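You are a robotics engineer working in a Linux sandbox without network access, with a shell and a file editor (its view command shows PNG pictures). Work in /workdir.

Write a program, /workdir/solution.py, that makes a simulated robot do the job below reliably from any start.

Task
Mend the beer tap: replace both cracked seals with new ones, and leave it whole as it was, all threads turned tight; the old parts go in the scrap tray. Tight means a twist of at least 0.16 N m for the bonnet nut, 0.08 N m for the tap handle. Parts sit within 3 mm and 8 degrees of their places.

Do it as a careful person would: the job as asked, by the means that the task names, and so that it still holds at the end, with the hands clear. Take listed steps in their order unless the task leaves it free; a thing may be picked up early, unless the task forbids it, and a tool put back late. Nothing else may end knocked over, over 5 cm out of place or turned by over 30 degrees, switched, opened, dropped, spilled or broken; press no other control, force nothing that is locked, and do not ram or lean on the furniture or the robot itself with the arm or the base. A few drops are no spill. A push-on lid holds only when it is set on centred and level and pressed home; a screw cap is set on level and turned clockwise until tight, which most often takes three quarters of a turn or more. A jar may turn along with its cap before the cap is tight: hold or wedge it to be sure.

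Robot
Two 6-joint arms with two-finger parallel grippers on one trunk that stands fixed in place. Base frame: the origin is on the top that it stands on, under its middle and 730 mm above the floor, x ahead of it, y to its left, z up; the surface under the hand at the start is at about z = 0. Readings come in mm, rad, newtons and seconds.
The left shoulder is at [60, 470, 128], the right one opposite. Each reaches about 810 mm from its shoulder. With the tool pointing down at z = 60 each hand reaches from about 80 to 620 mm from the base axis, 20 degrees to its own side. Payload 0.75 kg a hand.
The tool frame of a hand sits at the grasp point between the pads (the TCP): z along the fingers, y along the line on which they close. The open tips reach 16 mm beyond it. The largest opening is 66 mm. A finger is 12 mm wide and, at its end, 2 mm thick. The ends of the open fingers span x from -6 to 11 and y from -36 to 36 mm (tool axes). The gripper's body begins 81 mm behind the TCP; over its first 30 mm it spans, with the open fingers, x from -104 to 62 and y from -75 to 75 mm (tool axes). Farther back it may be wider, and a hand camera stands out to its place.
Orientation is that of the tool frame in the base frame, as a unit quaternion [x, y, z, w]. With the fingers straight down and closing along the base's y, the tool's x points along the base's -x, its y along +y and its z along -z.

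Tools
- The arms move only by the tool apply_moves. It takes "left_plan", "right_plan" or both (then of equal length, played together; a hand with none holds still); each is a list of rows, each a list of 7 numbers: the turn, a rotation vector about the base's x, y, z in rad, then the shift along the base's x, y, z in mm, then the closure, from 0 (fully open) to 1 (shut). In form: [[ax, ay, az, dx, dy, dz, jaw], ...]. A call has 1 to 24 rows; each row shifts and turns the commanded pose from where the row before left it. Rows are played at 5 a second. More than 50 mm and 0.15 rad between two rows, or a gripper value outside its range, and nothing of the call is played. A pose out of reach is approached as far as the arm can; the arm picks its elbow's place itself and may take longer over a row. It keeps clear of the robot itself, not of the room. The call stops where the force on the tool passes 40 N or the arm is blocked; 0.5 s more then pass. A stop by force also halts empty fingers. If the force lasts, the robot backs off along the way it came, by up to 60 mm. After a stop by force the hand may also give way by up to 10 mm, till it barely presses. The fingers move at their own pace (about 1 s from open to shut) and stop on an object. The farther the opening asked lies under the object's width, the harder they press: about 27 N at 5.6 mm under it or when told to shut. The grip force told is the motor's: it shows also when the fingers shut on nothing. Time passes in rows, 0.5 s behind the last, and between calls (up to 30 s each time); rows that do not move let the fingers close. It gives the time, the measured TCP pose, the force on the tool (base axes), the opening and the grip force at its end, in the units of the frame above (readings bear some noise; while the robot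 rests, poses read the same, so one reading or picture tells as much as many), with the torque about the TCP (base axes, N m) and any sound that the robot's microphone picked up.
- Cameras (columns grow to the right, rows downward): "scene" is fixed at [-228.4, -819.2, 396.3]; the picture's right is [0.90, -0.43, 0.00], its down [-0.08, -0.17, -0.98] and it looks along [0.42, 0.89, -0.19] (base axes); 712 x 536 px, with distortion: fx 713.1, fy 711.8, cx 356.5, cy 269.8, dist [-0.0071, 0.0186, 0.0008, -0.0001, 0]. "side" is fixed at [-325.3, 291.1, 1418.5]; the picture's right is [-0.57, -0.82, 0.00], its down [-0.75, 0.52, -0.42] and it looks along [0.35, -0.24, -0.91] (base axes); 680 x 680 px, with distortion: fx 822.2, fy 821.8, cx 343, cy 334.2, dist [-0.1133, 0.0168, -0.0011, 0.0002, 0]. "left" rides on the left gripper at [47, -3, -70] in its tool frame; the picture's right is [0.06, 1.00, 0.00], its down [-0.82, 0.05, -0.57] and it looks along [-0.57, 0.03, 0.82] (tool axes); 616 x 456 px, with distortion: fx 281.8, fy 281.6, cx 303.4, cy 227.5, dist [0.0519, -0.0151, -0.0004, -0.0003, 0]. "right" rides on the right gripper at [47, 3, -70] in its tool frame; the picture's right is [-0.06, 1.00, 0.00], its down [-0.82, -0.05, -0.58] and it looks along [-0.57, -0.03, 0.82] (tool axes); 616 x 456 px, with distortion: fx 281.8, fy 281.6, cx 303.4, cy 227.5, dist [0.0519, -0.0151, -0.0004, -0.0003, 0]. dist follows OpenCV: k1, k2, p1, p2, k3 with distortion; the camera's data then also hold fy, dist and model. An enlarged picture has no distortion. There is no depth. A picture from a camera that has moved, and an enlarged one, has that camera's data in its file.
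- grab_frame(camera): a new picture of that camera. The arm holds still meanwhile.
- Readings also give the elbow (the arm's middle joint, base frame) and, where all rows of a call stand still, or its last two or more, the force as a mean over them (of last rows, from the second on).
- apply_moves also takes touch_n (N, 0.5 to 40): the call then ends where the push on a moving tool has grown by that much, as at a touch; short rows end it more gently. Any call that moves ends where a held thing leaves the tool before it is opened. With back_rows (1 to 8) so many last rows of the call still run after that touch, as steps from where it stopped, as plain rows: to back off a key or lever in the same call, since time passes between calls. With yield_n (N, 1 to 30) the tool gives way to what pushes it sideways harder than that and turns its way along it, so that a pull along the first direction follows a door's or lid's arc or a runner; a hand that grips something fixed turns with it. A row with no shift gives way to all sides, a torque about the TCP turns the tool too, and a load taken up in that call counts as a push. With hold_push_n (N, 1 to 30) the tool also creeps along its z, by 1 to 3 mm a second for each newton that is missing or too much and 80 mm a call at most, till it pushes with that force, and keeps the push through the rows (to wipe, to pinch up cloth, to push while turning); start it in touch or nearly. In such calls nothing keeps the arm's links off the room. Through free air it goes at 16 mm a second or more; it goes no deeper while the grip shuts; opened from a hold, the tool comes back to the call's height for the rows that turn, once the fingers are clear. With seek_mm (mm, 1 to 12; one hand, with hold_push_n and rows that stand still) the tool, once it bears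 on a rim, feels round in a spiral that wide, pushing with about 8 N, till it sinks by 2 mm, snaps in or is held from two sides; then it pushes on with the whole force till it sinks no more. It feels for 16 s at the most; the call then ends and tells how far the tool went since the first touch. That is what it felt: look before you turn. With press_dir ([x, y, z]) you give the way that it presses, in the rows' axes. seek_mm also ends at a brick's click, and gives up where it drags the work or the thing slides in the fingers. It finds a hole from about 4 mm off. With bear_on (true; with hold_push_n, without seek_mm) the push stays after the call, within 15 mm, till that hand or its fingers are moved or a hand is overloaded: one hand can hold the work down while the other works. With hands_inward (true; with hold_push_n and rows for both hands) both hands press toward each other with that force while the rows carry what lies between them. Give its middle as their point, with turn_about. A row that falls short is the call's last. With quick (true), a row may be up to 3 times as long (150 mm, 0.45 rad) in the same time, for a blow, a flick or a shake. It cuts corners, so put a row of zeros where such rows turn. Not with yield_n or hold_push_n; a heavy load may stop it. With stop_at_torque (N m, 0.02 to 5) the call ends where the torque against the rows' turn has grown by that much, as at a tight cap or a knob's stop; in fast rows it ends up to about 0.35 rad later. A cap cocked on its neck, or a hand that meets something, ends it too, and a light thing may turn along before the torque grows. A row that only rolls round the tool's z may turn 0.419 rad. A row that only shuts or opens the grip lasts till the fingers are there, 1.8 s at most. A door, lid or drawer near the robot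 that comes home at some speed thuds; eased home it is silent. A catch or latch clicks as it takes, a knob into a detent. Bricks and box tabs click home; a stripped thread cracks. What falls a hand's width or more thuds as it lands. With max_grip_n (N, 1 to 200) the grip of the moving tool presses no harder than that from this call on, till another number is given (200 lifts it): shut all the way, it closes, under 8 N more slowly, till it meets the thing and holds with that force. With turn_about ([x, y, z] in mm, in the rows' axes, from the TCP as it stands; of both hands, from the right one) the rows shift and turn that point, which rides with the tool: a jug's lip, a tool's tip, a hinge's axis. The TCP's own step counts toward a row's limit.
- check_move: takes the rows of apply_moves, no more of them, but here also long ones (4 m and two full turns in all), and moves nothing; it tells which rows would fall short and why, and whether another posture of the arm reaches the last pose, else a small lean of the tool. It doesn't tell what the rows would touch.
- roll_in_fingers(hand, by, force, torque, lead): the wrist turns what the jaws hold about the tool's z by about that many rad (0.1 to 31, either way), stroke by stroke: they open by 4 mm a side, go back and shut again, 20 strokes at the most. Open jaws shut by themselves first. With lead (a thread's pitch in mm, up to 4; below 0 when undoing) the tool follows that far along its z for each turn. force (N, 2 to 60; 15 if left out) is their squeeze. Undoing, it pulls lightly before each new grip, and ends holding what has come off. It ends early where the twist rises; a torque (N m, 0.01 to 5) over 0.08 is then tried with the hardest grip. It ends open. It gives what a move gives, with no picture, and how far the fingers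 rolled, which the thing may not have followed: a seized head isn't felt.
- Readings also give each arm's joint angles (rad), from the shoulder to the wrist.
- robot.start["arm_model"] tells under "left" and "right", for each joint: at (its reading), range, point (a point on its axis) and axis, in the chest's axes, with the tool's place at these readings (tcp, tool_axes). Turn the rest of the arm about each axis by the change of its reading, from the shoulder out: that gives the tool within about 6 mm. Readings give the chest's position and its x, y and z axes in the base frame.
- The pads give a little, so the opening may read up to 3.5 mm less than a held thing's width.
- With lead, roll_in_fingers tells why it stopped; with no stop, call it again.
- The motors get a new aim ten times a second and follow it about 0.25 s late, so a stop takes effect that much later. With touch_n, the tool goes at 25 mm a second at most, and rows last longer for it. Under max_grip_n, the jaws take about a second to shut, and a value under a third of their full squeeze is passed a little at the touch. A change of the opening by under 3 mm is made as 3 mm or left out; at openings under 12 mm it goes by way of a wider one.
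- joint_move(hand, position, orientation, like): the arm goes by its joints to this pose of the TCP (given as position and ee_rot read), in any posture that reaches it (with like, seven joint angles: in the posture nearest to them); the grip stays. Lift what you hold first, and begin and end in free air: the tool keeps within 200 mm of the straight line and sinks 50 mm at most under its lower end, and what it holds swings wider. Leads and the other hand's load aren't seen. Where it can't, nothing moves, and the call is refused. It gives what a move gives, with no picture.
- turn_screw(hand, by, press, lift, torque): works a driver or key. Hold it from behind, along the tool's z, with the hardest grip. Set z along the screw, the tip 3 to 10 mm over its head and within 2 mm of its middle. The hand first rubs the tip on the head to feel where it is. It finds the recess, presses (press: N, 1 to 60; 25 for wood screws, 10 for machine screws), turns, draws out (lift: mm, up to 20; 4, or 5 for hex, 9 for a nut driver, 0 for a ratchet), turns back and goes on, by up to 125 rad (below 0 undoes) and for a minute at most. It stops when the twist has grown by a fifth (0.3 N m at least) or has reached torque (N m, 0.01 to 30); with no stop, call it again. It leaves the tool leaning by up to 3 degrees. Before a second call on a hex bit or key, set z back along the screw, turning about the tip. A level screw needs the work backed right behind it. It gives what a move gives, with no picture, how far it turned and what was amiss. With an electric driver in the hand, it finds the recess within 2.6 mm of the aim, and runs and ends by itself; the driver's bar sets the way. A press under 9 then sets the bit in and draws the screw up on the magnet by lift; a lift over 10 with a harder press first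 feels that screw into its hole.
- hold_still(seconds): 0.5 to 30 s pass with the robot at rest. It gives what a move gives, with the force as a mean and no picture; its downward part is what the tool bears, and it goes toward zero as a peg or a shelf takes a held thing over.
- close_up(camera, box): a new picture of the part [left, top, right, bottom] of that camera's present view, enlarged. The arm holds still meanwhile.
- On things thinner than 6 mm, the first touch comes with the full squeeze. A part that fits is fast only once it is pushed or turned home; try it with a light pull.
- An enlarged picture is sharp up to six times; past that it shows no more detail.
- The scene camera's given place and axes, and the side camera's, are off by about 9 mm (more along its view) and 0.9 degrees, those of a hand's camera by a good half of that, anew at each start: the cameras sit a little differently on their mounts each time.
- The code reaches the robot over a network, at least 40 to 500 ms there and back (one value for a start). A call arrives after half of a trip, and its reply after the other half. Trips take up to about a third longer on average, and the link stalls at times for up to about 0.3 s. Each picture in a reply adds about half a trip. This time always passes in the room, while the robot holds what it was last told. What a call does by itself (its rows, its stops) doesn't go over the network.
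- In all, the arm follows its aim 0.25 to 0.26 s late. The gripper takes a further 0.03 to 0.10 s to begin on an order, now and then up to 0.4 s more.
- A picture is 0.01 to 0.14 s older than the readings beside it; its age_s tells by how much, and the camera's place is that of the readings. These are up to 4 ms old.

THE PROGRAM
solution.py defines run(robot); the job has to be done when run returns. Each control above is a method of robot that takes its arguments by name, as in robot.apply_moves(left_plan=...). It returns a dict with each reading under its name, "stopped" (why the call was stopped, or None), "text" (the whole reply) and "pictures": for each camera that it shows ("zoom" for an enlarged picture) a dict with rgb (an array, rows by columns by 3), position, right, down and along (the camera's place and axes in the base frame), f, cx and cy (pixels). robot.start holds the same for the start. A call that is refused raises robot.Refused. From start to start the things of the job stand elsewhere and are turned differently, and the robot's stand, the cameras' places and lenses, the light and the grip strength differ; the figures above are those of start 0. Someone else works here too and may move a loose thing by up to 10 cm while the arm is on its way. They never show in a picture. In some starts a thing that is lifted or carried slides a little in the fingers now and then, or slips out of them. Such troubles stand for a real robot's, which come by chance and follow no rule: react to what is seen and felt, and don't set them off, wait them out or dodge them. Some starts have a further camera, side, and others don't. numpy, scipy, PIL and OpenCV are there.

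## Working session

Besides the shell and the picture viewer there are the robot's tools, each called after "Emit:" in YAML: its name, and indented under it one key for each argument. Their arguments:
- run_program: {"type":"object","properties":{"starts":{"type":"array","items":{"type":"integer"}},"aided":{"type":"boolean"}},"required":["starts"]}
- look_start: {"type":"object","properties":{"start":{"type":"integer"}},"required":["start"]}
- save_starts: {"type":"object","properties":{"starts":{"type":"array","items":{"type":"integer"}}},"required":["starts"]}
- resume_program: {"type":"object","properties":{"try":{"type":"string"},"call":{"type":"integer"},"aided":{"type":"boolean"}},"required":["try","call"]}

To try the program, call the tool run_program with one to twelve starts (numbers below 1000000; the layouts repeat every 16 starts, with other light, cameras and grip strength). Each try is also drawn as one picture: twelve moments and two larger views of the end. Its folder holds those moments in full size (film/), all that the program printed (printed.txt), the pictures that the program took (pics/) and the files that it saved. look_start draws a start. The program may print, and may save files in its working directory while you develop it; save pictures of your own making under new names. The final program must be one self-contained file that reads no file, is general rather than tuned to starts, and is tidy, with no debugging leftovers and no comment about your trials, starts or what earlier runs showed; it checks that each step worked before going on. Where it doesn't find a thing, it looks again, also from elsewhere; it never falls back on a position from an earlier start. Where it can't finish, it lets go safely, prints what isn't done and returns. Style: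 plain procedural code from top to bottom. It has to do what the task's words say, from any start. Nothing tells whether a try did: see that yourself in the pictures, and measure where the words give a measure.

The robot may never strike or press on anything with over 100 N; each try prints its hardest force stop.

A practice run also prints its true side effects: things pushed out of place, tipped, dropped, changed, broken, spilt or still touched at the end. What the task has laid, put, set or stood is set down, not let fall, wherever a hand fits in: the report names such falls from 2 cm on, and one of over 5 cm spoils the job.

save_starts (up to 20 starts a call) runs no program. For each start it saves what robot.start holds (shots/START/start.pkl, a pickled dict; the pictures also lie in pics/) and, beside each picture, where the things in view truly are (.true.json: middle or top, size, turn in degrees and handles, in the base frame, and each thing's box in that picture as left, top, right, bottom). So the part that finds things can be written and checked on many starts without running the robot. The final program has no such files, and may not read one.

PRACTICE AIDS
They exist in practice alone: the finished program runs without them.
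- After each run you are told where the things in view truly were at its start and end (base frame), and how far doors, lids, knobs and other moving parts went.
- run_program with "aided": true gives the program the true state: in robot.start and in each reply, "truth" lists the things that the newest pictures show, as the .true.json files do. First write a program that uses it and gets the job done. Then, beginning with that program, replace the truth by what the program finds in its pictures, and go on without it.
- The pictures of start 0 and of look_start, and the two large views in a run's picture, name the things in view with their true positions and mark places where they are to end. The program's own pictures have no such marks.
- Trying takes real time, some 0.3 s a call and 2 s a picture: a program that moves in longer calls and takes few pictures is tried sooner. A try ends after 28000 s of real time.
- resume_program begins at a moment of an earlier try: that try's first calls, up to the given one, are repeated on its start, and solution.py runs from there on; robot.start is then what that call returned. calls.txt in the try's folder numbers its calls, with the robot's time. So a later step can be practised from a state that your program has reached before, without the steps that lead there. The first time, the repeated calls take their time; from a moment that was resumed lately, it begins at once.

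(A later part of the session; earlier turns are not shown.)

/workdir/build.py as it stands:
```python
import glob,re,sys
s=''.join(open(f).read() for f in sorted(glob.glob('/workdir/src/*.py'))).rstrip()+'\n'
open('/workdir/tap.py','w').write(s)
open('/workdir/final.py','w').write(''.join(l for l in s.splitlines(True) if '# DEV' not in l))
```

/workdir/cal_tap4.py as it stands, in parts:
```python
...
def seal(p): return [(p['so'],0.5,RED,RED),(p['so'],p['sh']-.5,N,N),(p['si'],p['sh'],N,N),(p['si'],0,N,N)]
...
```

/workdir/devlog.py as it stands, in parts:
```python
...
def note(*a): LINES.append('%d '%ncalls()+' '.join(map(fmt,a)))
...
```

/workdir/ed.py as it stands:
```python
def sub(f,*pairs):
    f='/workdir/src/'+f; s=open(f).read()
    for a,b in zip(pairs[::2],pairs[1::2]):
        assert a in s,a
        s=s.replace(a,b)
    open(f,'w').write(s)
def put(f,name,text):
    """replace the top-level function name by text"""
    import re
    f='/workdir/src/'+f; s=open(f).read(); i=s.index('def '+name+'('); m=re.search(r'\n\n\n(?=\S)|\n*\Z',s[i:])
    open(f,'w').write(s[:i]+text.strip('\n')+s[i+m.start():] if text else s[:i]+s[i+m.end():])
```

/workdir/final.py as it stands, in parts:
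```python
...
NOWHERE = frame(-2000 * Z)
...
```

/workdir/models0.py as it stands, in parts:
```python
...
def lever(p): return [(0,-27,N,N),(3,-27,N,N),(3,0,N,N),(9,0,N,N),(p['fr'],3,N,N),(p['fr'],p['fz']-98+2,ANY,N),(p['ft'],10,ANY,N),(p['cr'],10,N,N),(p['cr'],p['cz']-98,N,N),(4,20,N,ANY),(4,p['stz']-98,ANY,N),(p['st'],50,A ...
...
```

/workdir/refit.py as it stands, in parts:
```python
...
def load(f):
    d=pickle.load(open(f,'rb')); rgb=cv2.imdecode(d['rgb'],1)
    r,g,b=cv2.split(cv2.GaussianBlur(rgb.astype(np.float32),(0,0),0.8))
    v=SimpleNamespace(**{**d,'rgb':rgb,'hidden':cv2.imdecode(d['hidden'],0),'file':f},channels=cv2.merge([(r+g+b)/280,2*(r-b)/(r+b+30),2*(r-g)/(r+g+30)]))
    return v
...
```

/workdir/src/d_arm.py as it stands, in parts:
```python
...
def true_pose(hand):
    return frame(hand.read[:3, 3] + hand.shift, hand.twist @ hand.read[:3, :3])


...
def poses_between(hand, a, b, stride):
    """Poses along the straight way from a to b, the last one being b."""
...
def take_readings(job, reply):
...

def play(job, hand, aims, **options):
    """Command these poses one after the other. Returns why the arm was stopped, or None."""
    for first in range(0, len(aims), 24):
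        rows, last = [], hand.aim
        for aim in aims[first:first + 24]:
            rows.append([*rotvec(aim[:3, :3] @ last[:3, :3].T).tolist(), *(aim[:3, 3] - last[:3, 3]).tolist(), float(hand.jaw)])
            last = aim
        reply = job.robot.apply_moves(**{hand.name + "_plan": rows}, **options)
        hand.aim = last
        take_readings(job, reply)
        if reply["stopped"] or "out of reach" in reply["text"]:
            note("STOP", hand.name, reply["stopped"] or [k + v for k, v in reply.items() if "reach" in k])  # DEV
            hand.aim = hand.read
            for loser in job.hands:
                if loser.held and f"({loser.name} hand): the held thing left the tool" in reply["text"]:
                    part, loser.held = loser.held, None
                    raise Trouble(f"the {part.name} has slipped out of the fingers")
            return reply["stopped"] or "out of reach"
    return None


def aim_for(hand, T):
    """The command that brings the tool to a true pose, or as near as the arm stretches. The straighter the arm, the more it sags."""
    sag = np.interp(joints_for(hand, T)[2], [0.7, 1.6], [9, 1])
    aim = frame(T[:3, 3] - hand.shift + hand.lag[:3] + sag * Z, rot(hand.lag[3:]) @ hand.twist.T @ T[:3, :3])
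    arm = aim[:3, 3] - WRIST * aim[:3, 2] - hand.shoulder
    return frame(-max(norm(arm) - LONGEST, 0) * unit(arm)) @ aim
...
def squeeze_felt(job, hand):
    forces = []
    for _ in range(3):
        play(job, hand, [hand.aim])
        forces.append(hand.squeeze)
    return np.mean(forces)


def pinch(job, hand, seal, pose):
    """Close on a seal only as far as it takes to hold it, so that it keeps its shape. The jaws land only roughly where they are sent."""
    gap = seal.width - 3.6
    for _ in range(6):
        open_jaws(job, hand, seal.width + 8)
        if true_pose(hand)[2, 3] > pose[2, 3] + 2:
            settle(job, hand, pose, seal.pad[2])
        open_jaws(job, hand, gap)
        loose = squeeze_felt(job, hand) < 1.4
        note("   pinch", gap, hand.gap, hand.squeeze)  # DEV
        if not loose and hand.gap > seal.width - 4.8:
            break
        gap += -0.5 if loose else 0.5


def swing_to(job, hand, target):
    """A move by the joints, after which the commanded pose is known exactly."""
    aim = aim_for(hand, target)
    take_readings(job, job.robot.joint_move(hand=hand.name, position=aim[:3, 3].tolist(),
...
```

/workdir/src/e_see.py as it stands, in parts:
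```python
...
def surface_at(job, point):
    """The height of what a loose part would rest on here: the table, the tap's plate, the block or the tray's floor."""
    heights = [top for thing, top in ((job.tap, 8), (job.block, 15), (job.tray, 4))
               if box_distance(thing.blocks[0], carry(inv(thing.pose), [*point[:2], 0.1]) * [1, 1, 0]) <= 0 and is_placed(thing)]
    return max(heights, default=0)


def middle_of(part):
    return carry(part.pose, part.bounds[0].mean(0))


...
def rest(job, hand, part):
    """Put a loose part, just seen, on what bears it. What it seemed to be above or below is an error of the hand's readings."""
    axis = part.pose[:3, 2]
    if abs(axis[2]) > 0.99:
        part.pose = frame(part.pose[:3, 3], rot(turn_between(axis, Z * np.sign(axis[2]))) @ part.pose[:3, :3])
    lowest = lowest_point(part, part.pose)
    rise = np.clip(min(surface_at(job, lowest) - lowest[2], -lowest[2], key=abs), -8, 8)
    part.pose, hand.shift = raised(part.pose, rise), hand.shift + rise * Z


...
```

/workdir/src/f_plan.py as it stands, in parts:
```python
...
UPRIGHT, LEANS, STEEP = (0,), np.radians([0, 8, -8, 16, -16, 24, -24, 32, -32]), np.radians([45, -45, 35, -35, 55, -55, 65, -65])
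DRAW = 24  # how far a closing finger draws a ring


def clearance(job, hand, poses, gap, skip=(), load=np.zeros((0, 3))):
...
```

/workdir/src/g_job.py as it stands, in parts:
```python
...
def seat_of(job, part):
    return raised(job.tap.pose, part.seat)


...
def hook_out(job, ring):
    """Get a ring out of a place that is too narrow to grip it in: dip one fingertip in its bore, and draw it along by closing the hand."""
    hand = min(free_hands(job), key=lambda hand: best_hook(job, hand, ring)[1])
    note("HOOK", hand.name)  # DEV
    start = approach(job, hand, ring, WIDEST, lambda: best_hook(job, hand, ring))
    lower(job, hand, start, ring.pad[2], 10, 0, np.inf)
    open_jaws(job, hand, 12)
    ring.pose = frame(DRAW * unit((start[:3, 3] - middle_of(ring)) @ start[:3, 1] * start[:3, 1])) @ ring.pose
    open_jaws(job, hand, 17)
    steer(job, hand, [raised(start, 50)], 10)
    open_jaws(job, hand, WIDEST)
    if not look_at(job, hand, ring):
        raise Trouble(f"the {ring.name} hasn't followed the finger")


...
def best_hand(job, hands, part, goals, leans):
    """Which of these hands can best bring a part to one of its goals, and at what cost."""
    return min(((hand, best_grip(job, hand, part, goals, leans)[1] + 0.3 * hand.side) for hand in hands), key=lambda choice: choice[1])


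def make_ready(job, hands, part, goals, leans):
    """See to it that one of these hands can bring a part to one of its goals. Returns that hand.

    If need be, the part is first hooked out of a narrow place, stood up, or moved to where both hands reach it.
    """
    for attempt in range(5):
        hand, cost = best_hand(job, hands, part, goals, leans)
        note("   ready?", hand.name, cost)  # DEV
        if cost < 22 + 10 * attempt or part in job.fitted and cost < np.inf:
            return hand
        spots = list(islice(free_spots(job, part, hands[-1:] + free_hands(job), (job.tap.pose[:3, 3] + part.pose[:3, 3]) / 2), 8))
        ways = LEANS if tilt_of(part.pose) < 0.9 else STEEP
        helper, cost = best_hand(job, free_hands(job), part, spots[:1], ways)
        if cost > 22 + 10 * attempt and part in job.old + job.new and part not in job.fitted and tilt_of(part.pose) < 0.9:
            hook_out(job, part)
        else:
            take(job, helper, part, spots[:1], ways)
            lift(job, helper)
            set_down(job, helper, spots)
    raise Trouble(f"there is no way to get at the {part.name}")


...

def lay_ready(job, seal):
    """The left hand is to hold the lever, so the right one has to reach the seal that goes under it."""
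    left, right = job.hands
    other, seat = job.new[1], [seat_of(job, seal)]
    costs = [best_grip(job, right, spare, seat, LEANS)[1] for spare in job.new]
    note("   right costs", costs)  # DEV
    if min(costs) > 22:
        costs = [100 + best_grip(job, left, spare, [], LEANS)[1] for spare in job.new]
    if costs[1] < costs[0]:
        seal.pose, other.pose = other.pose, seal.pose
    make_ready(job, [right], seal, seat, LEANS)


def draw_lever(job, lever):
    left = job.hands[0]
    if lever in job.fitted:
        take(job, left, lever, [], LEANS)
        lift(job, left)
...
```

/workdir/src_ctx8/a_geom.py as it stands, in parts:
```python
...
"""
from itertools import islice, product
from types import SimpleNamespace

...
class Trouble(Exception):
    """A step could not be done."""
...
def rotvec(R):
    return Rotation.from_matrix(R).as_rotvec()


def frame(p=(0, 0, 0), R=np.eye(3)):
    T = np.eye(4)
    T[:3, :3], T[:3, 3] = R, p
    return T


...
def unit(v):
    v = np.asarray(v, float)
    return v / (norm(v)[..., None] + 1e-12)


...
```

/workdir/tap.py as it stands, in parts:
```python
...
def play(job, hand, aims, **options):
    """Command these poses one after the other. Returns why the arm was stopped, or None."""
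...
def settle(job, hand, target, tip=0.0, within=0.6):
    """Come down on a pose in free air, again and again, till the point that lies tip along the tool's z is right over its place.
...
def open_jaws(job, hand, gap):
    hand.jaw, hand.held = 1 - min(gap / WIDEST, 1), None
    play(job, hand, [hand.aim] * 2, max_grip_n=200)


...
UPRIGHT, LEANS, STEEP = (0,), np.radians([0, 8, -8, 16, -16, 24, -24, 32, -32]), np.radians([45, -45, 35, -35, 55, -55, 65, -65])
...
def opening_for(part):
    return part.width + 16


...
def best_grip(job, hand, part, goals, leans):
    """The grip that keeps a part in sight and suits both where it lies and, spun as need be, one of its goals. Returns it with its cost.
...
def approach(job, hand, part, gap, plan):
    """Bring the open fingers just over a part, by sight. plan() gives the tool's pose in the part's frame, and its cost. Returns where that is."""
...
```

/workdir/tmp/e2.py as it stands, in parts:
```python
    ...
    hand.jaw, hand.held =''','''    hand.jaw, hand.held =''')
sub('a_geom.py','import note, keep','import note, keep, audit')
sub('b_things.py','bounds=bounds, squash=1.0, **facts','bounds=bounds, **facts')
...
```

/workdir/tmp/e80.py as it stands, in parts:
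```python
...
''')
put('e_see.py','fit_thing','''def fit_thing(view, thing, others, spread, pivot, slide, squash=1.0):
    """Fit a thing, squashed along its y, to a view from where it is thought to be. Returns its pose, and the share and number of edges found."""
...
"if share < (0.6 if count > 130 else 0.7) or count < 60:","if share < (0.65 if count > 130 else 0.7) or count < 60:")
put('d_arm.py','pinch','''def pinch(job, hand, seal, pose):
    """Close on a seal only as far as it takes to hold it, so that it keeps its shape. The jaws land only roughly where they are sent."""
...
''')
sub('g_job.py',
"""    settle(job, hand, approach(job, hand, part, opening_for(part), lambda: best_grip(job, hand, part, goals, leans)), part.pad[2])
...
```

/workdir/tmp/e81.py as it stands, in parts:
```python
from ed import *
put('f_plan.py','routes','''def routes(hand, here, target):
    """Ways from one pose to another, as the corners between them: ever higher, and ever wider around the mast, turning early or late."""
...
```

```bash
cd /workdir && cat > tmp/p3.py <<'EOF'
import glob,re,pickle,os,numpy as np
from scipy.spatial.transform import Rotation as R
rows=[]
for d in sorted(glob.glob('runs/0[4-6]*')):
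    if not os.path.exists(d+'/notes.txt'): continue
    try: L=pickle.load(open(d+'/log.pkl','rb'))
    except Exception: continue
    lines=[l.replace('[',' ').replace(']',' ').split() for l in open(d+'/notes.txt') if l[:1].isdigit()]
    if not lines: continue
    base=0 if lines[0][1:3]==['==','0'] else int(lines[0][0])
    cur=None
    for i,w in enumerate(lines):
        if len(w)>3 and w[1]=='TAKE': cur=(w[2],' '.join(w[3:]))
        if w[1]=='settled': sc=int(w[0])-base; miss=float(w[5]); my=w[3:5]
        if len(w)==3 and w[1]=='gap' and cur and 'lower cracked' in cur[1]:
            c=int(w[0])-base
            try: r=L[c][2]; f=r[cur[0]+'_finger_force']
            except Exception: continue
            y=R.from_quat(r[cur[0]+'_ee_rot']).as_matrix()[:,1]; yaw=np.degrees(np.arctan2(y[1],y[0]))
            T=[t for t in r.get('truth') or [] if 'cracked' in t['name'] and t['centre'][2]>80]
            if not T: continue
            dz=r[cur[0]+'_position'][2]-L[sc][2][cur[0]+'_position'][2]-miss
            rows.append((float(w[2]),f,round(dz,1),round((yaw-T[0]['yaw'])%180),round(yaw%180),T[0]['centre'][2],T[0].get('tilt'),d[5:]))
for r in sorted(rows): print(*r)
EOF
./py tmp/p3.py
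```

```text
19.4 10.7 -1.6 116 3 93.0 0 054_start4
19.5 9.9 -2.5 23 91 93.0 0 057_start3
19.7 1.0 5.3 20 90 93.0 2 067_start43
19.8 10.6 -2.0 6 90 93.0 0 054_start1
19.8 12.0 -0.7 174 86 93.0 0 057_start7
19.9 9.7 -3.0 4 89 93.0 0 047_start6
19.9 10.0 -2.0 174 86 93.0 0 057_start7
19.9 10.1 -0.9 18 90 93.0 0 057_start3
19.9 10.4 -0.3 15 91 93.0 0 057_start3
20.1 9.8 -0.7 102 2 93.0 0 057_start13
20.2 9.6 -0.6 17 96 93.0 0 054_start8
20.2 9.8 -1.4 0 89 93.0 0 057_start2
20.3 9.7 -2.4 0 90 93.0 0 051_start3
20.6 4.1 -2.0 23 91 93.0 1 066_start17
20.6 4.7 -2.6 14 92 93.0 0 068_start41
20.7 3.0 0.5 102 2 93.0 0 067_start45
21.1 0.1 5.2 110 178 93.0 0 066_start26
21.4 2.1 -2.8 13 94 96.0 13 068_start36
21.6 1.8 0.5 105 177 94.0 0 068_start58
21.6 2.7 -1.9 10 90 93.0 0 068_start19
21.8 1.9 -0.4 0 90 94.0 0 068_start59
21.9 2.4 -2.1 0 90 93.0 0 068_start49
22.1 1.6 -3.0 9 93 93.0 0 068_start36
22.4 14.0 -1.7 25 92 93.0 0 054_start4
22.6 10.5 -1.1 21 89 93.0 0 067_start38
22.6 13.6 -2.9 24 91 93.0 0 057_start3
22.6 14.1 -4.3 21 90 93.0 1 047_start3
22.7 10.7 4.0 155 85 93.0 1 065_start12
22.7 10.9 -1.1 109 176 93.0 1 047_start0
22.7 11.3 -5.0 113 180 93.0 0 067_start43
22.8 9.6 -3.3 28 96 93.0 0 066_start24
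22.8 10.5 -3.6 110 177 93.0 0 066_start26
22.8 10.8 -2.9 23 90 93.0 0 068_start51
23.0 8.6 -4.1 20 91 93.0 0 059_start3
23.5 13.9 -2.2 106 2 93.0 1 057_start13
23.6 14.9 -2.4 15 92 93.0 0 065_start4
23.7 9.2 -1.9 13 90 93.0 0 067_start19
23.8 13.2 -2.3 10 90 93.0 0 057_start1
23.9 13.4 -1.6 99 0 93.0 1 068_start19
23.9 21.4 -1.0 180 90 93.0 0 068_start37
24.0 11.2 -4.0 100 0 93.0 0 054_start1
24.0 14.1 -1.8 5 90 93.0 0 051_start1
24.1 10.0 1.6 6 90 94.0 1 066_start27
24.1 10.4 -4.0 9 89 93.0 1 065_start15
24.1 11.8 -1.7 85 175 93.0 0 066_start16
24.1 12.5 -2.0 2 90 93.0 0 067_start35
24.1 12.7 -1.7 177 89 93.0 0 054_start5
24.1 13.7 -1.6 2 88 93.0 1 051_start6
24.1 13.9 -2.4 4 89 93.0 0 047_start6
24.1 14.3 -1.8 0 92 93.0 1 054_start9
24.2 9.5 -2.3 7 90 93.0 0 054_start2
24.2 11.1 -1.8 94 177 93.0 0 054_start10
24.2 13.1 -2.1 4 96 93.0 0 067_start40
24.2 13.4 -1.4 87 176 93.0 0 051_start0
24.2 14.1 0.4 91 180 93.0 0 057_start2
24.2 14.6 -1.0 0 90 93.0 1 054_start3
24.3 8.2 -1.9 0 89 93.0 0 067_start34
24.3 10.8 -1.8 173 86 93.0 0 057_start7
24.3 11.2 -1.9 4 89 93.0 0 066_start21
24.3 11.3 -0.8 2 90 94.0 0 057_start11
24.3 13.1 -0.8 176 86 93.0 0 065_start23
24.4 8.6 -1.7 2 92 93.0 0 066_start25
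24.4 9.4 -0.6 1 89 93.0 0 065_start14
24.4 11.0 -1.2 0 90 93.0 0 066_start19
24.5 8.7 -1.7 87 177 93.0 0 067_start42
24.5 12.0 -1.9 2 92 93.0 0 051_start9
24.6 9.3 -3.6 0 90 93.0 0 051_start3
```

```bash
cd /workdir && cat > tmp/x1.py <<'EOF'
import tap,harness
from tap import *
def extra(job):
    hand=job.hands[1]; part=job.old[0]
    pose = approach(job, hand, part, opening_for(part), lambda: best_grip(job, hand, part, [], LEANS))
    out={}
    for rep in range(5):
        settle(job, hand, pose, part.pad[2])
        for name,gap,n in (('f21.4',21.4,200),('f23',23,200),('s5',0,5),('22/5',22,5),('s3',0,3),('s7',0,7)):
            open_jaws(job,hand,33)
            hand.jaw=1-gap/66
            play(job,hand,[hand.aim]*2,max_grip_n=n); play(job,hand,[hand.aim]*4)
            out.setdefault(name,[]).append('%.1f/%.1f'%(hand.gap,hand.squeeze))
        open_jaws(job,hand,40)
    for k,v in out.items(): print(k,*v)
EOF
python build.py; cat > solution.py <<'EOF'
import sys; sys.path[:0]=['/workdir','/workdir/tmp']
import harness,x1
def run(robot): harness.run(robot,6,6,'068_start*',x1.extra)
EOF
python -c "
import pickle,tap,glob
for f in sorted(glob.glob('runs/068*/job6.pkl')): print(f,'call',pickle.load(open(f,'rb'))[1])"
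```

```text
runs/068_start19/job6.pkl call 301
runs/068_start36/job6.pkl call 258
runs/068_start37/job6.pkl call 266
runs/068_start41/job6.pkl call 292
runs/068_start49/job6.pkl call 252
runs/068_start51/job6.pkl call 291
runs/068_start58/job6.pkl call 254
runs/068_start59/job6.pkl call 262
```

Emit:
resume_program:
  try: "068_start36"
  call: 258
  aided: true

```text
start 36: the program ran to its end; ended at 672 s after 123 calls; force stops 0; side effects: tap lever is still touched; picture: runs/069_start36/film.png
truly, at the start (base frame, mm): new seal middle [279.0, 222.0, 5.0], turned -170.0 degrees; tap lever middle [175.0, -50.0, 109.0], turned -90.0 degrees; new seal middle [255.0, 141.0, 5.0], turned -134.0 degrees; bonnet nut middle [175.0, -50.0, 103.0], turned -90.0 degrees; tap handle middle [175.0, -50.0, 175.0], turned -90.0 degrees; tap scrap top [128.0, -266.0, 4.0], turned -89.0 degrees; leaflet middle [409.0, -106.0, 133.0], turned -88.0 degrees; scrap tray middle [128.0, -266.0, 13.0], turned -89.0 degrees
truly, at the end (base frame, mm): new seal middle [279.0, 222.0, 5.0], turned -170.0 degrees; tap lever middle [223.0, 356.0, 179.0], turned 174.0 degrees; new seal middle [255.0, 141.0, 5.0], turned -134.0 degrees; bonnet nut middle [101.0, -147.0, 20.0], turned -133.0 degrees; tap handle middle [236.0, -167.0, 35.0], turned -164.0 degrees; cracked seal middle [175.0, -51.0, 93.0], turned -93.0 degrees; cracked seal middle [131.0, -240.0, 9.0], turned -108.0 degrees; tap scrap top [128.0, -266.0, 4.0], turned -89.0 degrees; leaflet middle [409.0, -106.0, 133.0], turned -88.0 degrees; spares block middle [174.0, 163.0, 8.0], turned -92.0 degrees; scrap tray middle [128.0, -266.0, 13.0], turned -89.0 degrees
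resumed 068_start36 6 0.5
f21.4 23.7/17.3 20.8/3.3 20.2/7.4 24.0/19.7 24.0/18.6
f23 24.3/9.8 24.0/7.4 24.3/8.3 23.0/0.6 21.4/1.6
s5 24.3/7.7 20.2/6.4 20.2/6.0 20.5/4.3 24.6/7.0
22/5 24.6/4.0 24.3/7.6 24.3/6.3 22.7/1.6 24.6/7.6
s3 24.3/5.3 24.3/5.2 24.6/4.6 20.5/4.2 24.6/4.0
s7 24.0/7.4 24.3/6.9 24.3/8.2 24.6/7.2 24.3/8.3
done 381
```

Emit:
resume_program:
  try: "068_start49"
  call: 252
  aided: true

```text
start 49: the program ran to its end; ended at 661 s after 116 calls; force stops 0; side effects: tap lever is still touched; picture: runs/070_start49/film.png
truly, at the start (base frame, mm): new seal middle [215.0, 105.0, 5.0], turned 67.0 degrees; tap lever middle [125.0, 0.0, 109.0], turned -90.0 degrees; new seal middle [203.0, -21.0, 13.0], turned -179.0 degrees; bonnet nut middle [125.0, 0.0, 103.0], turned -90.0 degrees; tap handle middle [125.0, 0.0, 175.0], turned -90.0 degrees; tap scrap top [190.0, -241.0, 4.0], turned -59.0 degrees; leaflet middle [411.0, 43.0, 133.0], turned -89.0 degrees; scrap tray middle [190.0, -241.0, 13.0], turned -59.0 degrees; spares block middle [201.0, 243.0, 8.0], turned -68.0 degrees
truly, at the end (base frame, mm): new seal middle [215.0, 105.0, 5.0], turned 67.0 degrees; tap lever middle [234.0, 357.0, 170.0], turned 6.0 degrees; new seal middle [203.0, -21.0, 13.0], turned -179.0 degrees; bonnet nut middle [247.0, -164.0, 20.0], turned -134.0 degrees; tap handle middle [111.0, -145.0, 35.0], turned -171.0 degrees; cracked seal middle [126.0, -1.0, 93.0], turned -67.0 degrees; cracked seal middle [176.0, -221.0, 9.0], turned -94.0 degrees; tap scrap top [190.0, -241.0, 4.0], turned -59.0 degrees; spares block middle [201.0, 243.0, 8.0], turned -68.0 degrees; scrap tray middle [190.0, -241.0, 13.0], turned -59.0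 degrees; leaflet middle [411.0, 43.0, 133.0], turned -89.0 degrees
resumed 068_start49 6 0.5
f21.4 24.1/13.0 21.2/3.3 20.9/2.9 20.7/3.1 20.7/1.8
f23 24.5/6.4 24.5/7.4 23.3/0.8 23.1/1.2 23.1/0.8
s5 20.6/4.1 20.4/6.9 20.6/5.2 20.7/3.3 20.6/4.7
22/5 24.7/5.4 24.5/6.2 22.1/0.9 22.3/2.4 21.1/1.1
s3 24.8/3.0 24.7/4.7 20.7/3.3 20.7/3.2 20.1/3.0
s7 24.5/9.6 20.2/6.9 20.6/4.9 20.2/6.1 19.7/6.7
done 368
```

```bash
cd /workdir && cat > tmp/p4.py <<'EOF'
import pickle,numpy as np
for d in ('069_start36','070_start49'):
    L=pickle.load(open(f'runs/{d}/log.pkl','rb'))
    for i,(n,k,r) in enumerate(L):
        if n=='apply_moves' and len(k.get('right_plan',[]))==4 and r['right_finger_gap']<26:
            T=[t for t in r['truth'] if 'cracked' in t['name'] and t['centre'][2]>80]
            p=L[i-2][2]
            print(d[4:], 'R' if r['right_finger_gap']>23.5 and r['right_finger_force']>2.5 else 'S',r['right_finger_gap'],r['right_finger_force'],p['right_position'],np.round(np.subtract(r['right_position'],p['right_position']),1),r['right_wrist_force'],T and (T[0]['centre'],T[0]['yaw'],T[0].get('tilt')))
EOF
./py tmp/p4.py; grep -h "down\|settled" runs/070_start49/notes.txt | cut -c1-100
```

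```text
start36 R 23.7 17.3 [190.3, -56.4, 104.6] [ 0.5 -0.1 -0.3] [1.0, 5.1, 7.1] ([175.0, -51.0, 93.0], -99.0, 0)
start36 R 24.3 9.8 [190.6, -56.4, 103.9] [-0.1 -0.1 -0.1] [0.5, 1.9, 4.6] ([175.0, -51.0, 93.0], -98.0, 0)
start36 R 24.3 7.7 [190.2, -56.5, 103.4] [-0.2  0.  -0.2] [0.5, 2.9, 5.0] ([175.0, -51.0, 93.0], -98.0, 0)
start36 R 24.6 4.0 [189.8, -56.6, 103.0] [ 0.  -0.6 -0.4] [-0.4, -3.1, 0.8] ([175.0, -51.0, 93.0], -98.0, 1)
start36 R 24.3 5.3 [189.6, -57.2, 102.4] [-0.1  0.   0. ] [-1.1, -5.9, -0.1] ([175.0, -51.0, 93.0], -99.0, 0)
start36 R 24.0 7.4 [189.3, -57.2, 102.3] [0.3 0.7 0.1] [0.0, 0.0, 3.5] ([175.0, -51.0, 93.0], -101.0, 0)
start36 S 20.8 3.3 [190.1, -57.3, 104.7] [-0.5  1.1 -0.2] [-0.2, -3.6, 0.3] ([175.0, -52.0, 93.0], -99.0, 1)
start36 R 24.0 7.4 [189.5, -56.4, 104.3] [-0.2  0.1 -0.2] [0.7, 4.2, 2.4] ([175.0, -50.0, 93.0], -100.0, 0)
start36 S 20.2 6.4 [189.4, -57.0, 104.1] [-0.3  1.  -0.1] [-0.6, -1.9, -0.8] ([175.0, -50.0, 93.0], -98.0, 0)
start36 R 24.3 7.6 [189.1, -56.9, 104.0] [-0.3  0.2 -0.2] [1.5, 4.1, 2.6] ([175.0, -51.0, 93.0], -98.0, 0)
start36 R 24.3 5.2 [188.7, -56.8, 103.7] [ 0.2 -0.3 -0.5] [-2.3, -5.1, -0.4] ([175.0, -51.0, 93.0], -99.0, 0)
start36 R 24.3 6.9 [189.0, -56.6, 103.0] [-0.1 -0.7 -0.2] [-1.3, -5.1, 0.0] ([175.0, -51.0, 93.0], -97.0, 0)
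start36 S 20.2 7.4 [189.5, -56.7, 104.3] [-0.2  0.8 -0.3] [-0.7, 0.0, 1.6] ([175.0, -50.0, 93.0], -96.0, 0)
start36 R 24.3 8.3 [189.3, -56.7, 104.3] [-0.2  0.  -0.1] [-0.1, -0.8, 2.9] ([175.0, -51.0, 93.0], -96.0, 0)
start36 S 20.2 6.0 [189.0, -56.8, 104.1] [ 0.   0.7 -1.1] [0.3, -0.4, -0.2] ([175.0, -52.0, 93.0], -96.0, 1)
start36 R 24.3 6.3 [188.8, -56.4, 103.0] [-0.2 -0.8  0.1] [1.2, 4.2, 4.0] ([175.0, -51.0, 93.0], -97.0, 0)
start36 R 24.6 4.6 [188.6, -57.0, 102.9] [ 0.2  0.2 -0.1] [0.3, 1.7, 1.0] ([175.0, -51.0, 93.0], -97.0, 0)
start36 R 24.3 8.2 [188.7, -56.9, 102.7] [ 0.8 -0.4 -0.2] [0.0, -1.6, 0.3] ([175.0, -51.0, 93.0], -97.0, 0)
start36 R 24.0 19.7 [190.2, -57.2, 104.9] [-0.4  0.  -0.9] [-0.3, 2.2, 1.2] ([175.0, -51.0, 93.0], -96.0, 0)
start36 S 23.0 0.6 [189.7, -57.8, 103.1] [ 0.1  0.7 -0.1] [0.7, 1.6, 1.1] ([175.0, -52.0, 93.0], -95.0, 0)
start36 S 20.5 4.3 [189.6, -58.6, 103.0] [-0.3  2.4  0.1] [0.2, 3.6, -0.9] ([175.0, -52.0, 93.0], -95.0, 1)
start36 S 22.7 1.6 [189.4, -57.8, 103.0] [-0.3  0.8 -0.1] [0.3, 2.9, 0.1] ([175.0, -52.0, 93.0], -95.0, 0)
start36 S 20.5 4.2 [188.9, -57.8, 103.2] [-0.3  1.7  0.2] [-0.3, -1.6, 0.5] ([175.0, -52.0, 93.0], -93.0, 1)
start36 R 24.6 7.2 [188.6, -58.0, 103.4] [ 0.2  1.1 -0.2] [1.0, 5.1, 1.6] ([175.0, -51.0, 93.0], -92.0, 0)
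start36 R 24.0 18.6 [189.6, -57.0, 104.4] [-0.1  0.1  0. ] [-0.9, -4.1, 0.6] ([175.0, -51.0, 93.0], -94.0, 0)
start36 S 21.4 1.6 [189.2, -57.2, 104.4] [-0.1  0.9 -0.2] [-0.8, -4.4, -1.3] ([175.0, -51.0, 93.0], -93.0, 0)
start36 R 24.6 7.0 [188.9, -56.6, 104.1] [-0.2  0.  -0.3] [0.6, 3.4, 3.9] ([175.0, -51.0, 93.0], -93.0, 0)
start36 R 24.6 7.6 [188.8, -56.5, 103.6] [-0.3 -0.3  0.2] [1.4, 3.8, 3.4] ([175.0, -51.0, 93.0], -93.0, 0)
start36 R 24.6 4.0 [188.5, -56.7, 103.6] [-0.1 -0.4 -0.2] [1.3, 2.7, 3.2] ([175.0, -51.0, 93.0], -92.0, 0)
start36 R 24.3 8.3 [188.4, -57.1, 103.3] [-0.1  0.  -0.3] [0.2, 2.6, 1.9] ([175.0, -51.0, 93.0], -93.0, 0)
start49 R 24.1 13.0 [122.7, 3.8, 111.2] [ 0.1  0.8 -1.5] [0.6, 3.5, 2.9] ([125.0, -1.0, 93.0], -90.0, 0)
start49 R 24.5 6.4 [122.8, 4.5, 109.6] [-0.1 -0.1 -0.1] [-0.1, 0.5, 1.6] ([125.0, -1.0, 93.0], -90.0, 0)
start49 S 20.6 4.1 [122.7, 4.3, 109.4] [-0.3  0.7  0.1] [0.0, -3.4, 0.0] ([125.0, 0.0, 93.0], -90.0, 1)
start49 R 24.7 5.4 [122.4, 5.0, 109.4] [-0.1 -0.3 -0.2] [-0.7, -4.6, 0.0] ([125.0, -1.0, 93.0], -90.0, 0)
start49 R 24.8 3.0 [122.3, 4.4, 109.2] [-0.3 -0.3 -0.5] [1.4, 5.5, 4.2] ([125.0, -1.0, 93.0], -90.0, 0)
start49 R 24.5 9.6 [121.5, 4.0, 108.5] [ 0.8  0.4 -0.4] [0.6, -0.8, 1.2] ([125.0, -1.0, 93.0], -92.0, 0)
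start49 S 21.2 3.3 [122.9, 4.3, 109.4] [0.  0.7 0.1] [1.3, 10.2, 1.3] ([125.0, 0.0, 93.0], -92.0, 0)
start49 R 24.5 7.4 [122.5, 4.9, 109.5] [-0.7  0.   0.2] [1.3, 13.1, 3.0] ([125.0, 0.0, 93.0], -92.0, 0)
start49 S 20.4 6.9 [121.8, 3.2, 109.6] [-0.1  1.6  0.4] [-1.7, -4.8, -0.5] ([125.0, -2.0, 93.0], -91.0, 1)
start49 R 24.5 6.2 [121.6, 4.3, 110.1] [ 0.2 -0.2  0. ] [-0.1, 6.8, 1.7] ([125.0, -1.0, 93.0], -92.0, 0)
start49 R 24.7 4.7 [121.8, 4.4, 110.0] [ 0.8 -0.1  0.1] [1.7, 11.4, 5.2] ([125.0, -1.0, 93.0], -92.0, 0)
start49 S 20.2 6.9 [123.1, 4.1, 110.1] [-0.5  1.   0.1] [-1.6, -7.1, -0.5] ([125.0, -1.0, 93.0], -91.0, 0)
start49 S 20.9 2.9 [122.8, 3.4, 108.7] [-0.5  1.5  0.5] [-0.7, -1.3, -2.3] ([125.0, -2.0, 93.0], -90.0, 2)
start49 S 23.3 0.8 [121.9, 4.6, 109.3] [-0.2 -0.4  0.2] [1.0, 5.3, 0.7] ([125.0, -2.0, 93.0], -90.0, 1)
start49 S 20.6 5.2 [121.7, 4.1, 109.5] [0.  0.8 0.3] [-2.2, -5.1, -0.2] ([125.0, 0.0, 93.0], -90.0, 1)
start49 S 22.1 0.9 [121.6, 3.2, 109.6] [-0.1  1.4  0.1] [0.4, 5.5, 0.6] ([125.0, -2.0, 93.0], -90.0, 1)
start49 S 20.7 3.3 [122.6, 4.3, 110.0] [0.4 0.8 0.4] [-0.7, -1.7, -0.6] ([125.0, -2.0, 93.0], -87.0, 1)
start49 S 20.6 4.9 [122.7, 3.6, 109.5] [-0.1  1.3  0.7] [-1.2, -4.6, 0.3] ([125.0, -2.0, 94.0], -86.0, 2)
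start49 S 20.7 3.1 [122.3, 4.6, 112.3] [0.5 0.2 0.1] [1.1, -2.0, 0.1] ([125.0, 0.0, 93.0], -87.0, 0)
start49 S 23.1 1.2 [122.6, 4.1, 112.4] [ 0.2  0.7 -0.2] [1.2, 6.4, 2.7] ([125.0, 0.0, 93.0], -87.0, 0)
start49 S 20.7 3.3 [122.3, 4.8, 112.2] [-0.3  0.1 -0.2] [0.0, 2.7, 2.4] ([125.0, 0.0, 93.0], -87.0, 0)
start49 S 22.3 2.4 [122.0, 4.3, 112.0] [ 0.   0.6 -0.1] [0.3, 3.9, 1.5] ([125.0, 0.0, 93.0], -87.0, 0)
start49 S 20.7 3.2 [122.4, 4.6, 112.0] [-0.4  0.3 -1.2] [0.2, 1.1, -0.7] ([125.0, 0.0, 93.0], -85.0, 1)
start49 S 20.2 6.1 [122.0, 3.6, 110.7] [0.1 1.6 0.5] [-1.2, -6.5, -0.5] ([125.0, -1.0, 93.0], -84.0, 0)
start49 S 20.7 1.8 [122.6, 3.6, 110.9] [-0.1  1.6  0.1] [2.0, 9.3, 3.2] ([125.0, -2.0, 93.0], -83.0, 0)
start49 S 23.1 0.8 [122.3, 4.6, 110.7] [-0.3 -0.3  0.1] [0.0, -0.9, -0.4] ([125.0, 0.0, 93.0], -81.0, 0)
start49 S 20.6 4.7 [121.9, 3.8, 109.3] [-1.3  1.1  0.8] [0.3, 4.2, -0.2] ([125.0, -2.0, 94.0], -75.0, 2)
start49 S 21.1 1.1 [120.8, 3.6, 110.1] [-0.6  1.1 -0.1] [-0.3, 2.9, -0.1] ([126.0, 0.0, 93.0], -67.0, 0)
start49 S 20.1 3.0 [120.5, 3.4, 110.1] [0.2 1.6 0. ] [-0.9, 0.0, 0.2] ([126.0, -1.0, 93.0], -67.0, 1)
start49 S 19.7 6.7 [120.5, 3.6, 110.2] [0.  1.4 0.1] [-0.2, -6.6, 1.0] ([126.0, -1.0, 94.0], -67.0, 1)
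261    settled 0 [-0.2 0.7 -1.9] lag [0.3 2.0 0.0] [0.4 -0.4 0.3] elbow 1.13 [0.3 0.1 -0.1]
266    settled 0 [0.2 -0.0 -1.1] lag [0.4 1.9 -0.5] [0.6 -0.3 0.2] elbow 1.15 [0.4 0.1 -0.2]
289    settled 3 [-0.2 0.1 0.8] lag [0.2 1.6 3.8] [1.2 -0.4 0.3] elbow 1.16 [0.3 -0.1 0.1]
309    settled 0 [-0.1 -0.3 -0.2] lag [0.2 1.5 3.7] [1.1 -0.4 0.3] elbow 1.16 [-0.0 -0.0 -0.1]
329    settled 0 [-0.3 -0.4 -1.1] lag [0.0 1.3 3.1] [1.1 -0.4 0.3] elbow 1.16 [-0.2 0.1 0.0]
349    settled 0 [0.1 0.1 -0.7] lag [0.1 1.4 2.8] [1.0 -0.5 0.3] elbow 1.16 [-0.1 -0.2 0.0]
```

```bash
cd /workdir && cp -r src src_ctx9 && cat > tmp/e82.py <<'EOF'
from ed import *
put('d_arm.py','play','''def play(job, hand, aims, **options):
    """Command these poses one after the other. Returns why the arm was stopped, or None.

    A soft seal can set off the alarm for a lost load while it is still gripped: the move then goes on.
    """
    while aims:
        chunk, aims = aims[:24], aims[24:]
        rows = [[*rotvec(b[:3, :3] @ a[:3, :3].T).tolist(), *(b[:3, 3] - a[:3, 3]).tolist(), float(hand.jaw)]
                for a, b in zip([hand.aim] + chunk, chunk)]
        reply = job.robot.apply_moves(**{hand.name + "_plan": rows}, **options)
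        hand.aim = chunk[-1]
        take_readings(job, reply)
        if reply["stopped"] or "out of reach" in reply["text"]:
            note("STOP", hand.name, reply["stopped"] or [k + v for k, v in reply.items() if "reach" in k])  # DEV
            hand.aim = hand.read
            alarm = re.search(r"row (\\d+) \\((\\w+) hand\\): the held thing left the tool", reply["text"])
            if not alarm:
                return reply["stopped"] or "out of reach"
            loser = job.hands[alarm[2] == "right"]
            if loser.held and (loser.gap < loser.held.width - 7 or loser.squeeze < 0.5):
                part, loser.held = loser.held, None
                raise Trouble(f"the {part.name} has slipped out of the fingers")
            left_over = chunk[min(int(alarm[1]), len(chunk) - 1):]
            aims = poses_between(hand, hand.aim, left_over[0], 15) + left_over[1:] + aims
    return None
''')
sub('a_geom.py','from itertools import islice, product\n','import re\nfrom itertools import islice, product\n')
put('d_arm.py','pinch','''def pinch(job, hand, seal, pose):
    """Close on a seal only as far as it takes to hold it, so that it keeps its shape. The jaws land only roughly where they are sent.

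    A cracked seal comes off its seat best in a grip in which it doesn't give, so that is tried for first.
    """
    gap = seal.width - 3.6
    for attempt in range(-3 if seal in job.old and seal in job.fitted else 0, 6):
        open_jaws(job, hand, seal.width + 8)
        if true_pose(hand)[2, 3] > pose[2, 3] + 2:
            settle(job, hand, pose, seal.pad[2])
        open_jaws(job, hand, gap)
        force = squeeze_felt(job, hand)
        note("   pinch", gap, hand.gap, hand.squeeze)  # DEV
        if force > 5 and hand.gap > seal.width - 2.8 or attempt >= 0 and force > 1.4 and hand.gap > seal.width - 4.8:
            break
        if attempt >= 0:
            gap += 0.5 if force > 1.4 else -0.5
''')
sub('e_see.py','''    rise = np.clip(min(surface_at(job, lowest) - lowest[2], -lowest[2], key=abs), -8, 8)
''','''    heights = [surface_at(job, lowest)] + [0] * (abs(axis[2]) <= 0.99)
    rise = np.clip(min(np.array(heights) - lowest[2], key=abs), -8, 8)
''')
put('g_job.py','lay_ready','''def lay_ready(job, seal):
    """Choose the seal that goes under the lever, one that the lever hems in if there is such, and see to it that the right hand can get it."""
    left, right = job.hands
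    other, seat = job.new[1], [seat_of(job, seal)]
    hemmed_in = [best_hand(job, job.hands, spare, seat, LEANS)[1] > HARD for spare in job.new]
    lever_pose, job.lever.pose = job.lever.pose, NOWHERE
    costs = [best_grip(job, right, spare, seat, LEANS)[1] for spare in job.new]
    job.lever.pose = lever_pose
    note("   right costs", costs, hemmed_in)  # DEV
    if min(costs) > HARD:
        costs = [100 + best_grip(job, left, spare, [], LEANS)[1] for spare in job.new]
    first = np.argmin([cost - HARD * (cost <= HARD and stuck) for cost, stuck in zip(costs, hemmed_in)])
    if first:
        seal.pose, other.pose = other.pose, seal.pose
    if costs[first] > HARD:
        make_ready(job, [right], seal, seat, LEANS)
''')
sub('g_job.py','if cost < 22 + 10 * attempt or','if cost < HARD + 10 * attempt or','if cost > 22 + 10 * attempt and','if cost > HARD + 10 * attempt and',
'''    open_jaws(job, hand, 12)
    ring.pose = frame(DRAW * unit((start[:3, 3] - middle_of(ring)) @ start[:3, 1] * start[:3, 1])) @ ring.pose
    open_jaws(job, hand, 17)
''','''    for gap in (6, 24, 18):
        open_jaws(job, hand, gap)
    ring.pose = frame(DRAW * unit((start[:3, 3] - middle_of(ring)) @ start[:3, 1] * start[:3, 1])) @ ring.pose
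''',
'''and draw it along by closing the hand."""''','''and draw it along by closing the hand.

    The finger then goes back a little, so that a ring that has tipped lies flat again and doesn't cling to it.
    """''')
sub('f_plan.py','DRAW = 24  # how far a closing finger draws a ring\n','DRAW = 24  # how far a closing finger draws a ring\nHARD = 22  # the cost from which a grip is better avoided\n')
EOF
./py tmp/e82.py && ./go.sh && python undef.py; ./nt.sh 068_start41 420 445; ./nt.sh 068_start41 505 545 'settled\|down'; ./nt.sh 068_start19 735 752
```

```text
unused top set()
420 down -9.50 [0.8 -0.4 -0.9] 3.80
424 tap left 0.95 383 [-0.7 0.0 0.2] [-0.1 -0.1 -0.0]
426 part lever 0.89 [-0.1 0.1 -1.8] [-0.1 -0.1 0.0]
426 TRUTH [(w seal,175,-50,93,23,0),( lever,175,-50,110,-88,0),(w seal,258,-23,13,24,0),(et nut,181,-151,20,139,0),(handle,110,-161,35,-162,0)]
426 == 9 fit the upper new seal
426 ready? left inf
426 HOOK left
427 TROUBLE the left hand can't get at the upper new seal
429 FIND upper new seal
435 tap right 0.85 221 [-1.0 1.6 -0.2] [0.2 -0.6 -0.0]
437 loose upper new seal 0.93 [254.9 -18.6 7.8] 2 9
437 ready? right 14.64
437 TAKE right upper new seal
438 grip 14.94 [-11.3 11.3 0.0 45.0]
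442 tap right 0.84 89 [-0.7 0.3 1.8] [0.1 0.1 0.5]
444 loose upper new seal 0.91 [255.1 -18.5 6.9] 1 9
505 in hand 0.96 1 [0.8 -0.0 26.0] [0.1 0.2 -0.0]
505 travel right [172.5 -47.5 190.7] via [205.6 205.6] merit 0.00
508 ERR bonnet nut [-1.4 2.5 -2.6] tool [1.4 -2.6 2.6]
510 in hand 0.85 1 [0.7 -0.0 26.2] [-0.0 0.3 0.0]
512 tap right 0.84 191 [1.4 -1.8 3.0] [-0.4 0.1 -0.2]
513 ERR bonnet nut [-0.1 -0.3 0.1] tool [-0.3 0.1 -0.1]
533 pull 8 0.80 -2.90 36.10
534 pull 10 2.10 -4.30 36.10
535 pull 12 2.80 -4.20 36.10
536 pull 15 4.80 -6.60 36.10
537 pull 18 5.30 -6.30 36.10
538 pull 21 9.60 -4.90 36.10
538 TROUBLE the bonnet nut doesn't catch its thread
541 in hand 0.84 1 [-0.4 0.3 25.9] [-0.8 -5.1 0.0]
541 SET DOWN right bonnet nut [180.0 -150.0 0.0] 0
541 travel right [181.7 -150.8 70.8] via [205.8 205.8] merit 0.00
545 in hand 0.85 1 [-0.5 0.3 25.8] [-1.1 -5.2 0.0]
747 ERR bonnet nut [0.7 0.0 0.4] tool [0.2 0.6 -0.5]
747 settled 11 [-0.7 8.0 -0.7] lag [3.2 8.0 9.0] [1.5 -0.7 0.3] elbow 0.32 [0.0 -0.1 0.3]
747 TROUBLE the right hand doesn't get where it is sent
750 in hand 0.98 1 [4.4 0.1 26.0] [0.1 18.2 -0.0]
750 SET DOWN right bonnet nut [270.0 -110.0 0.0] 0
```

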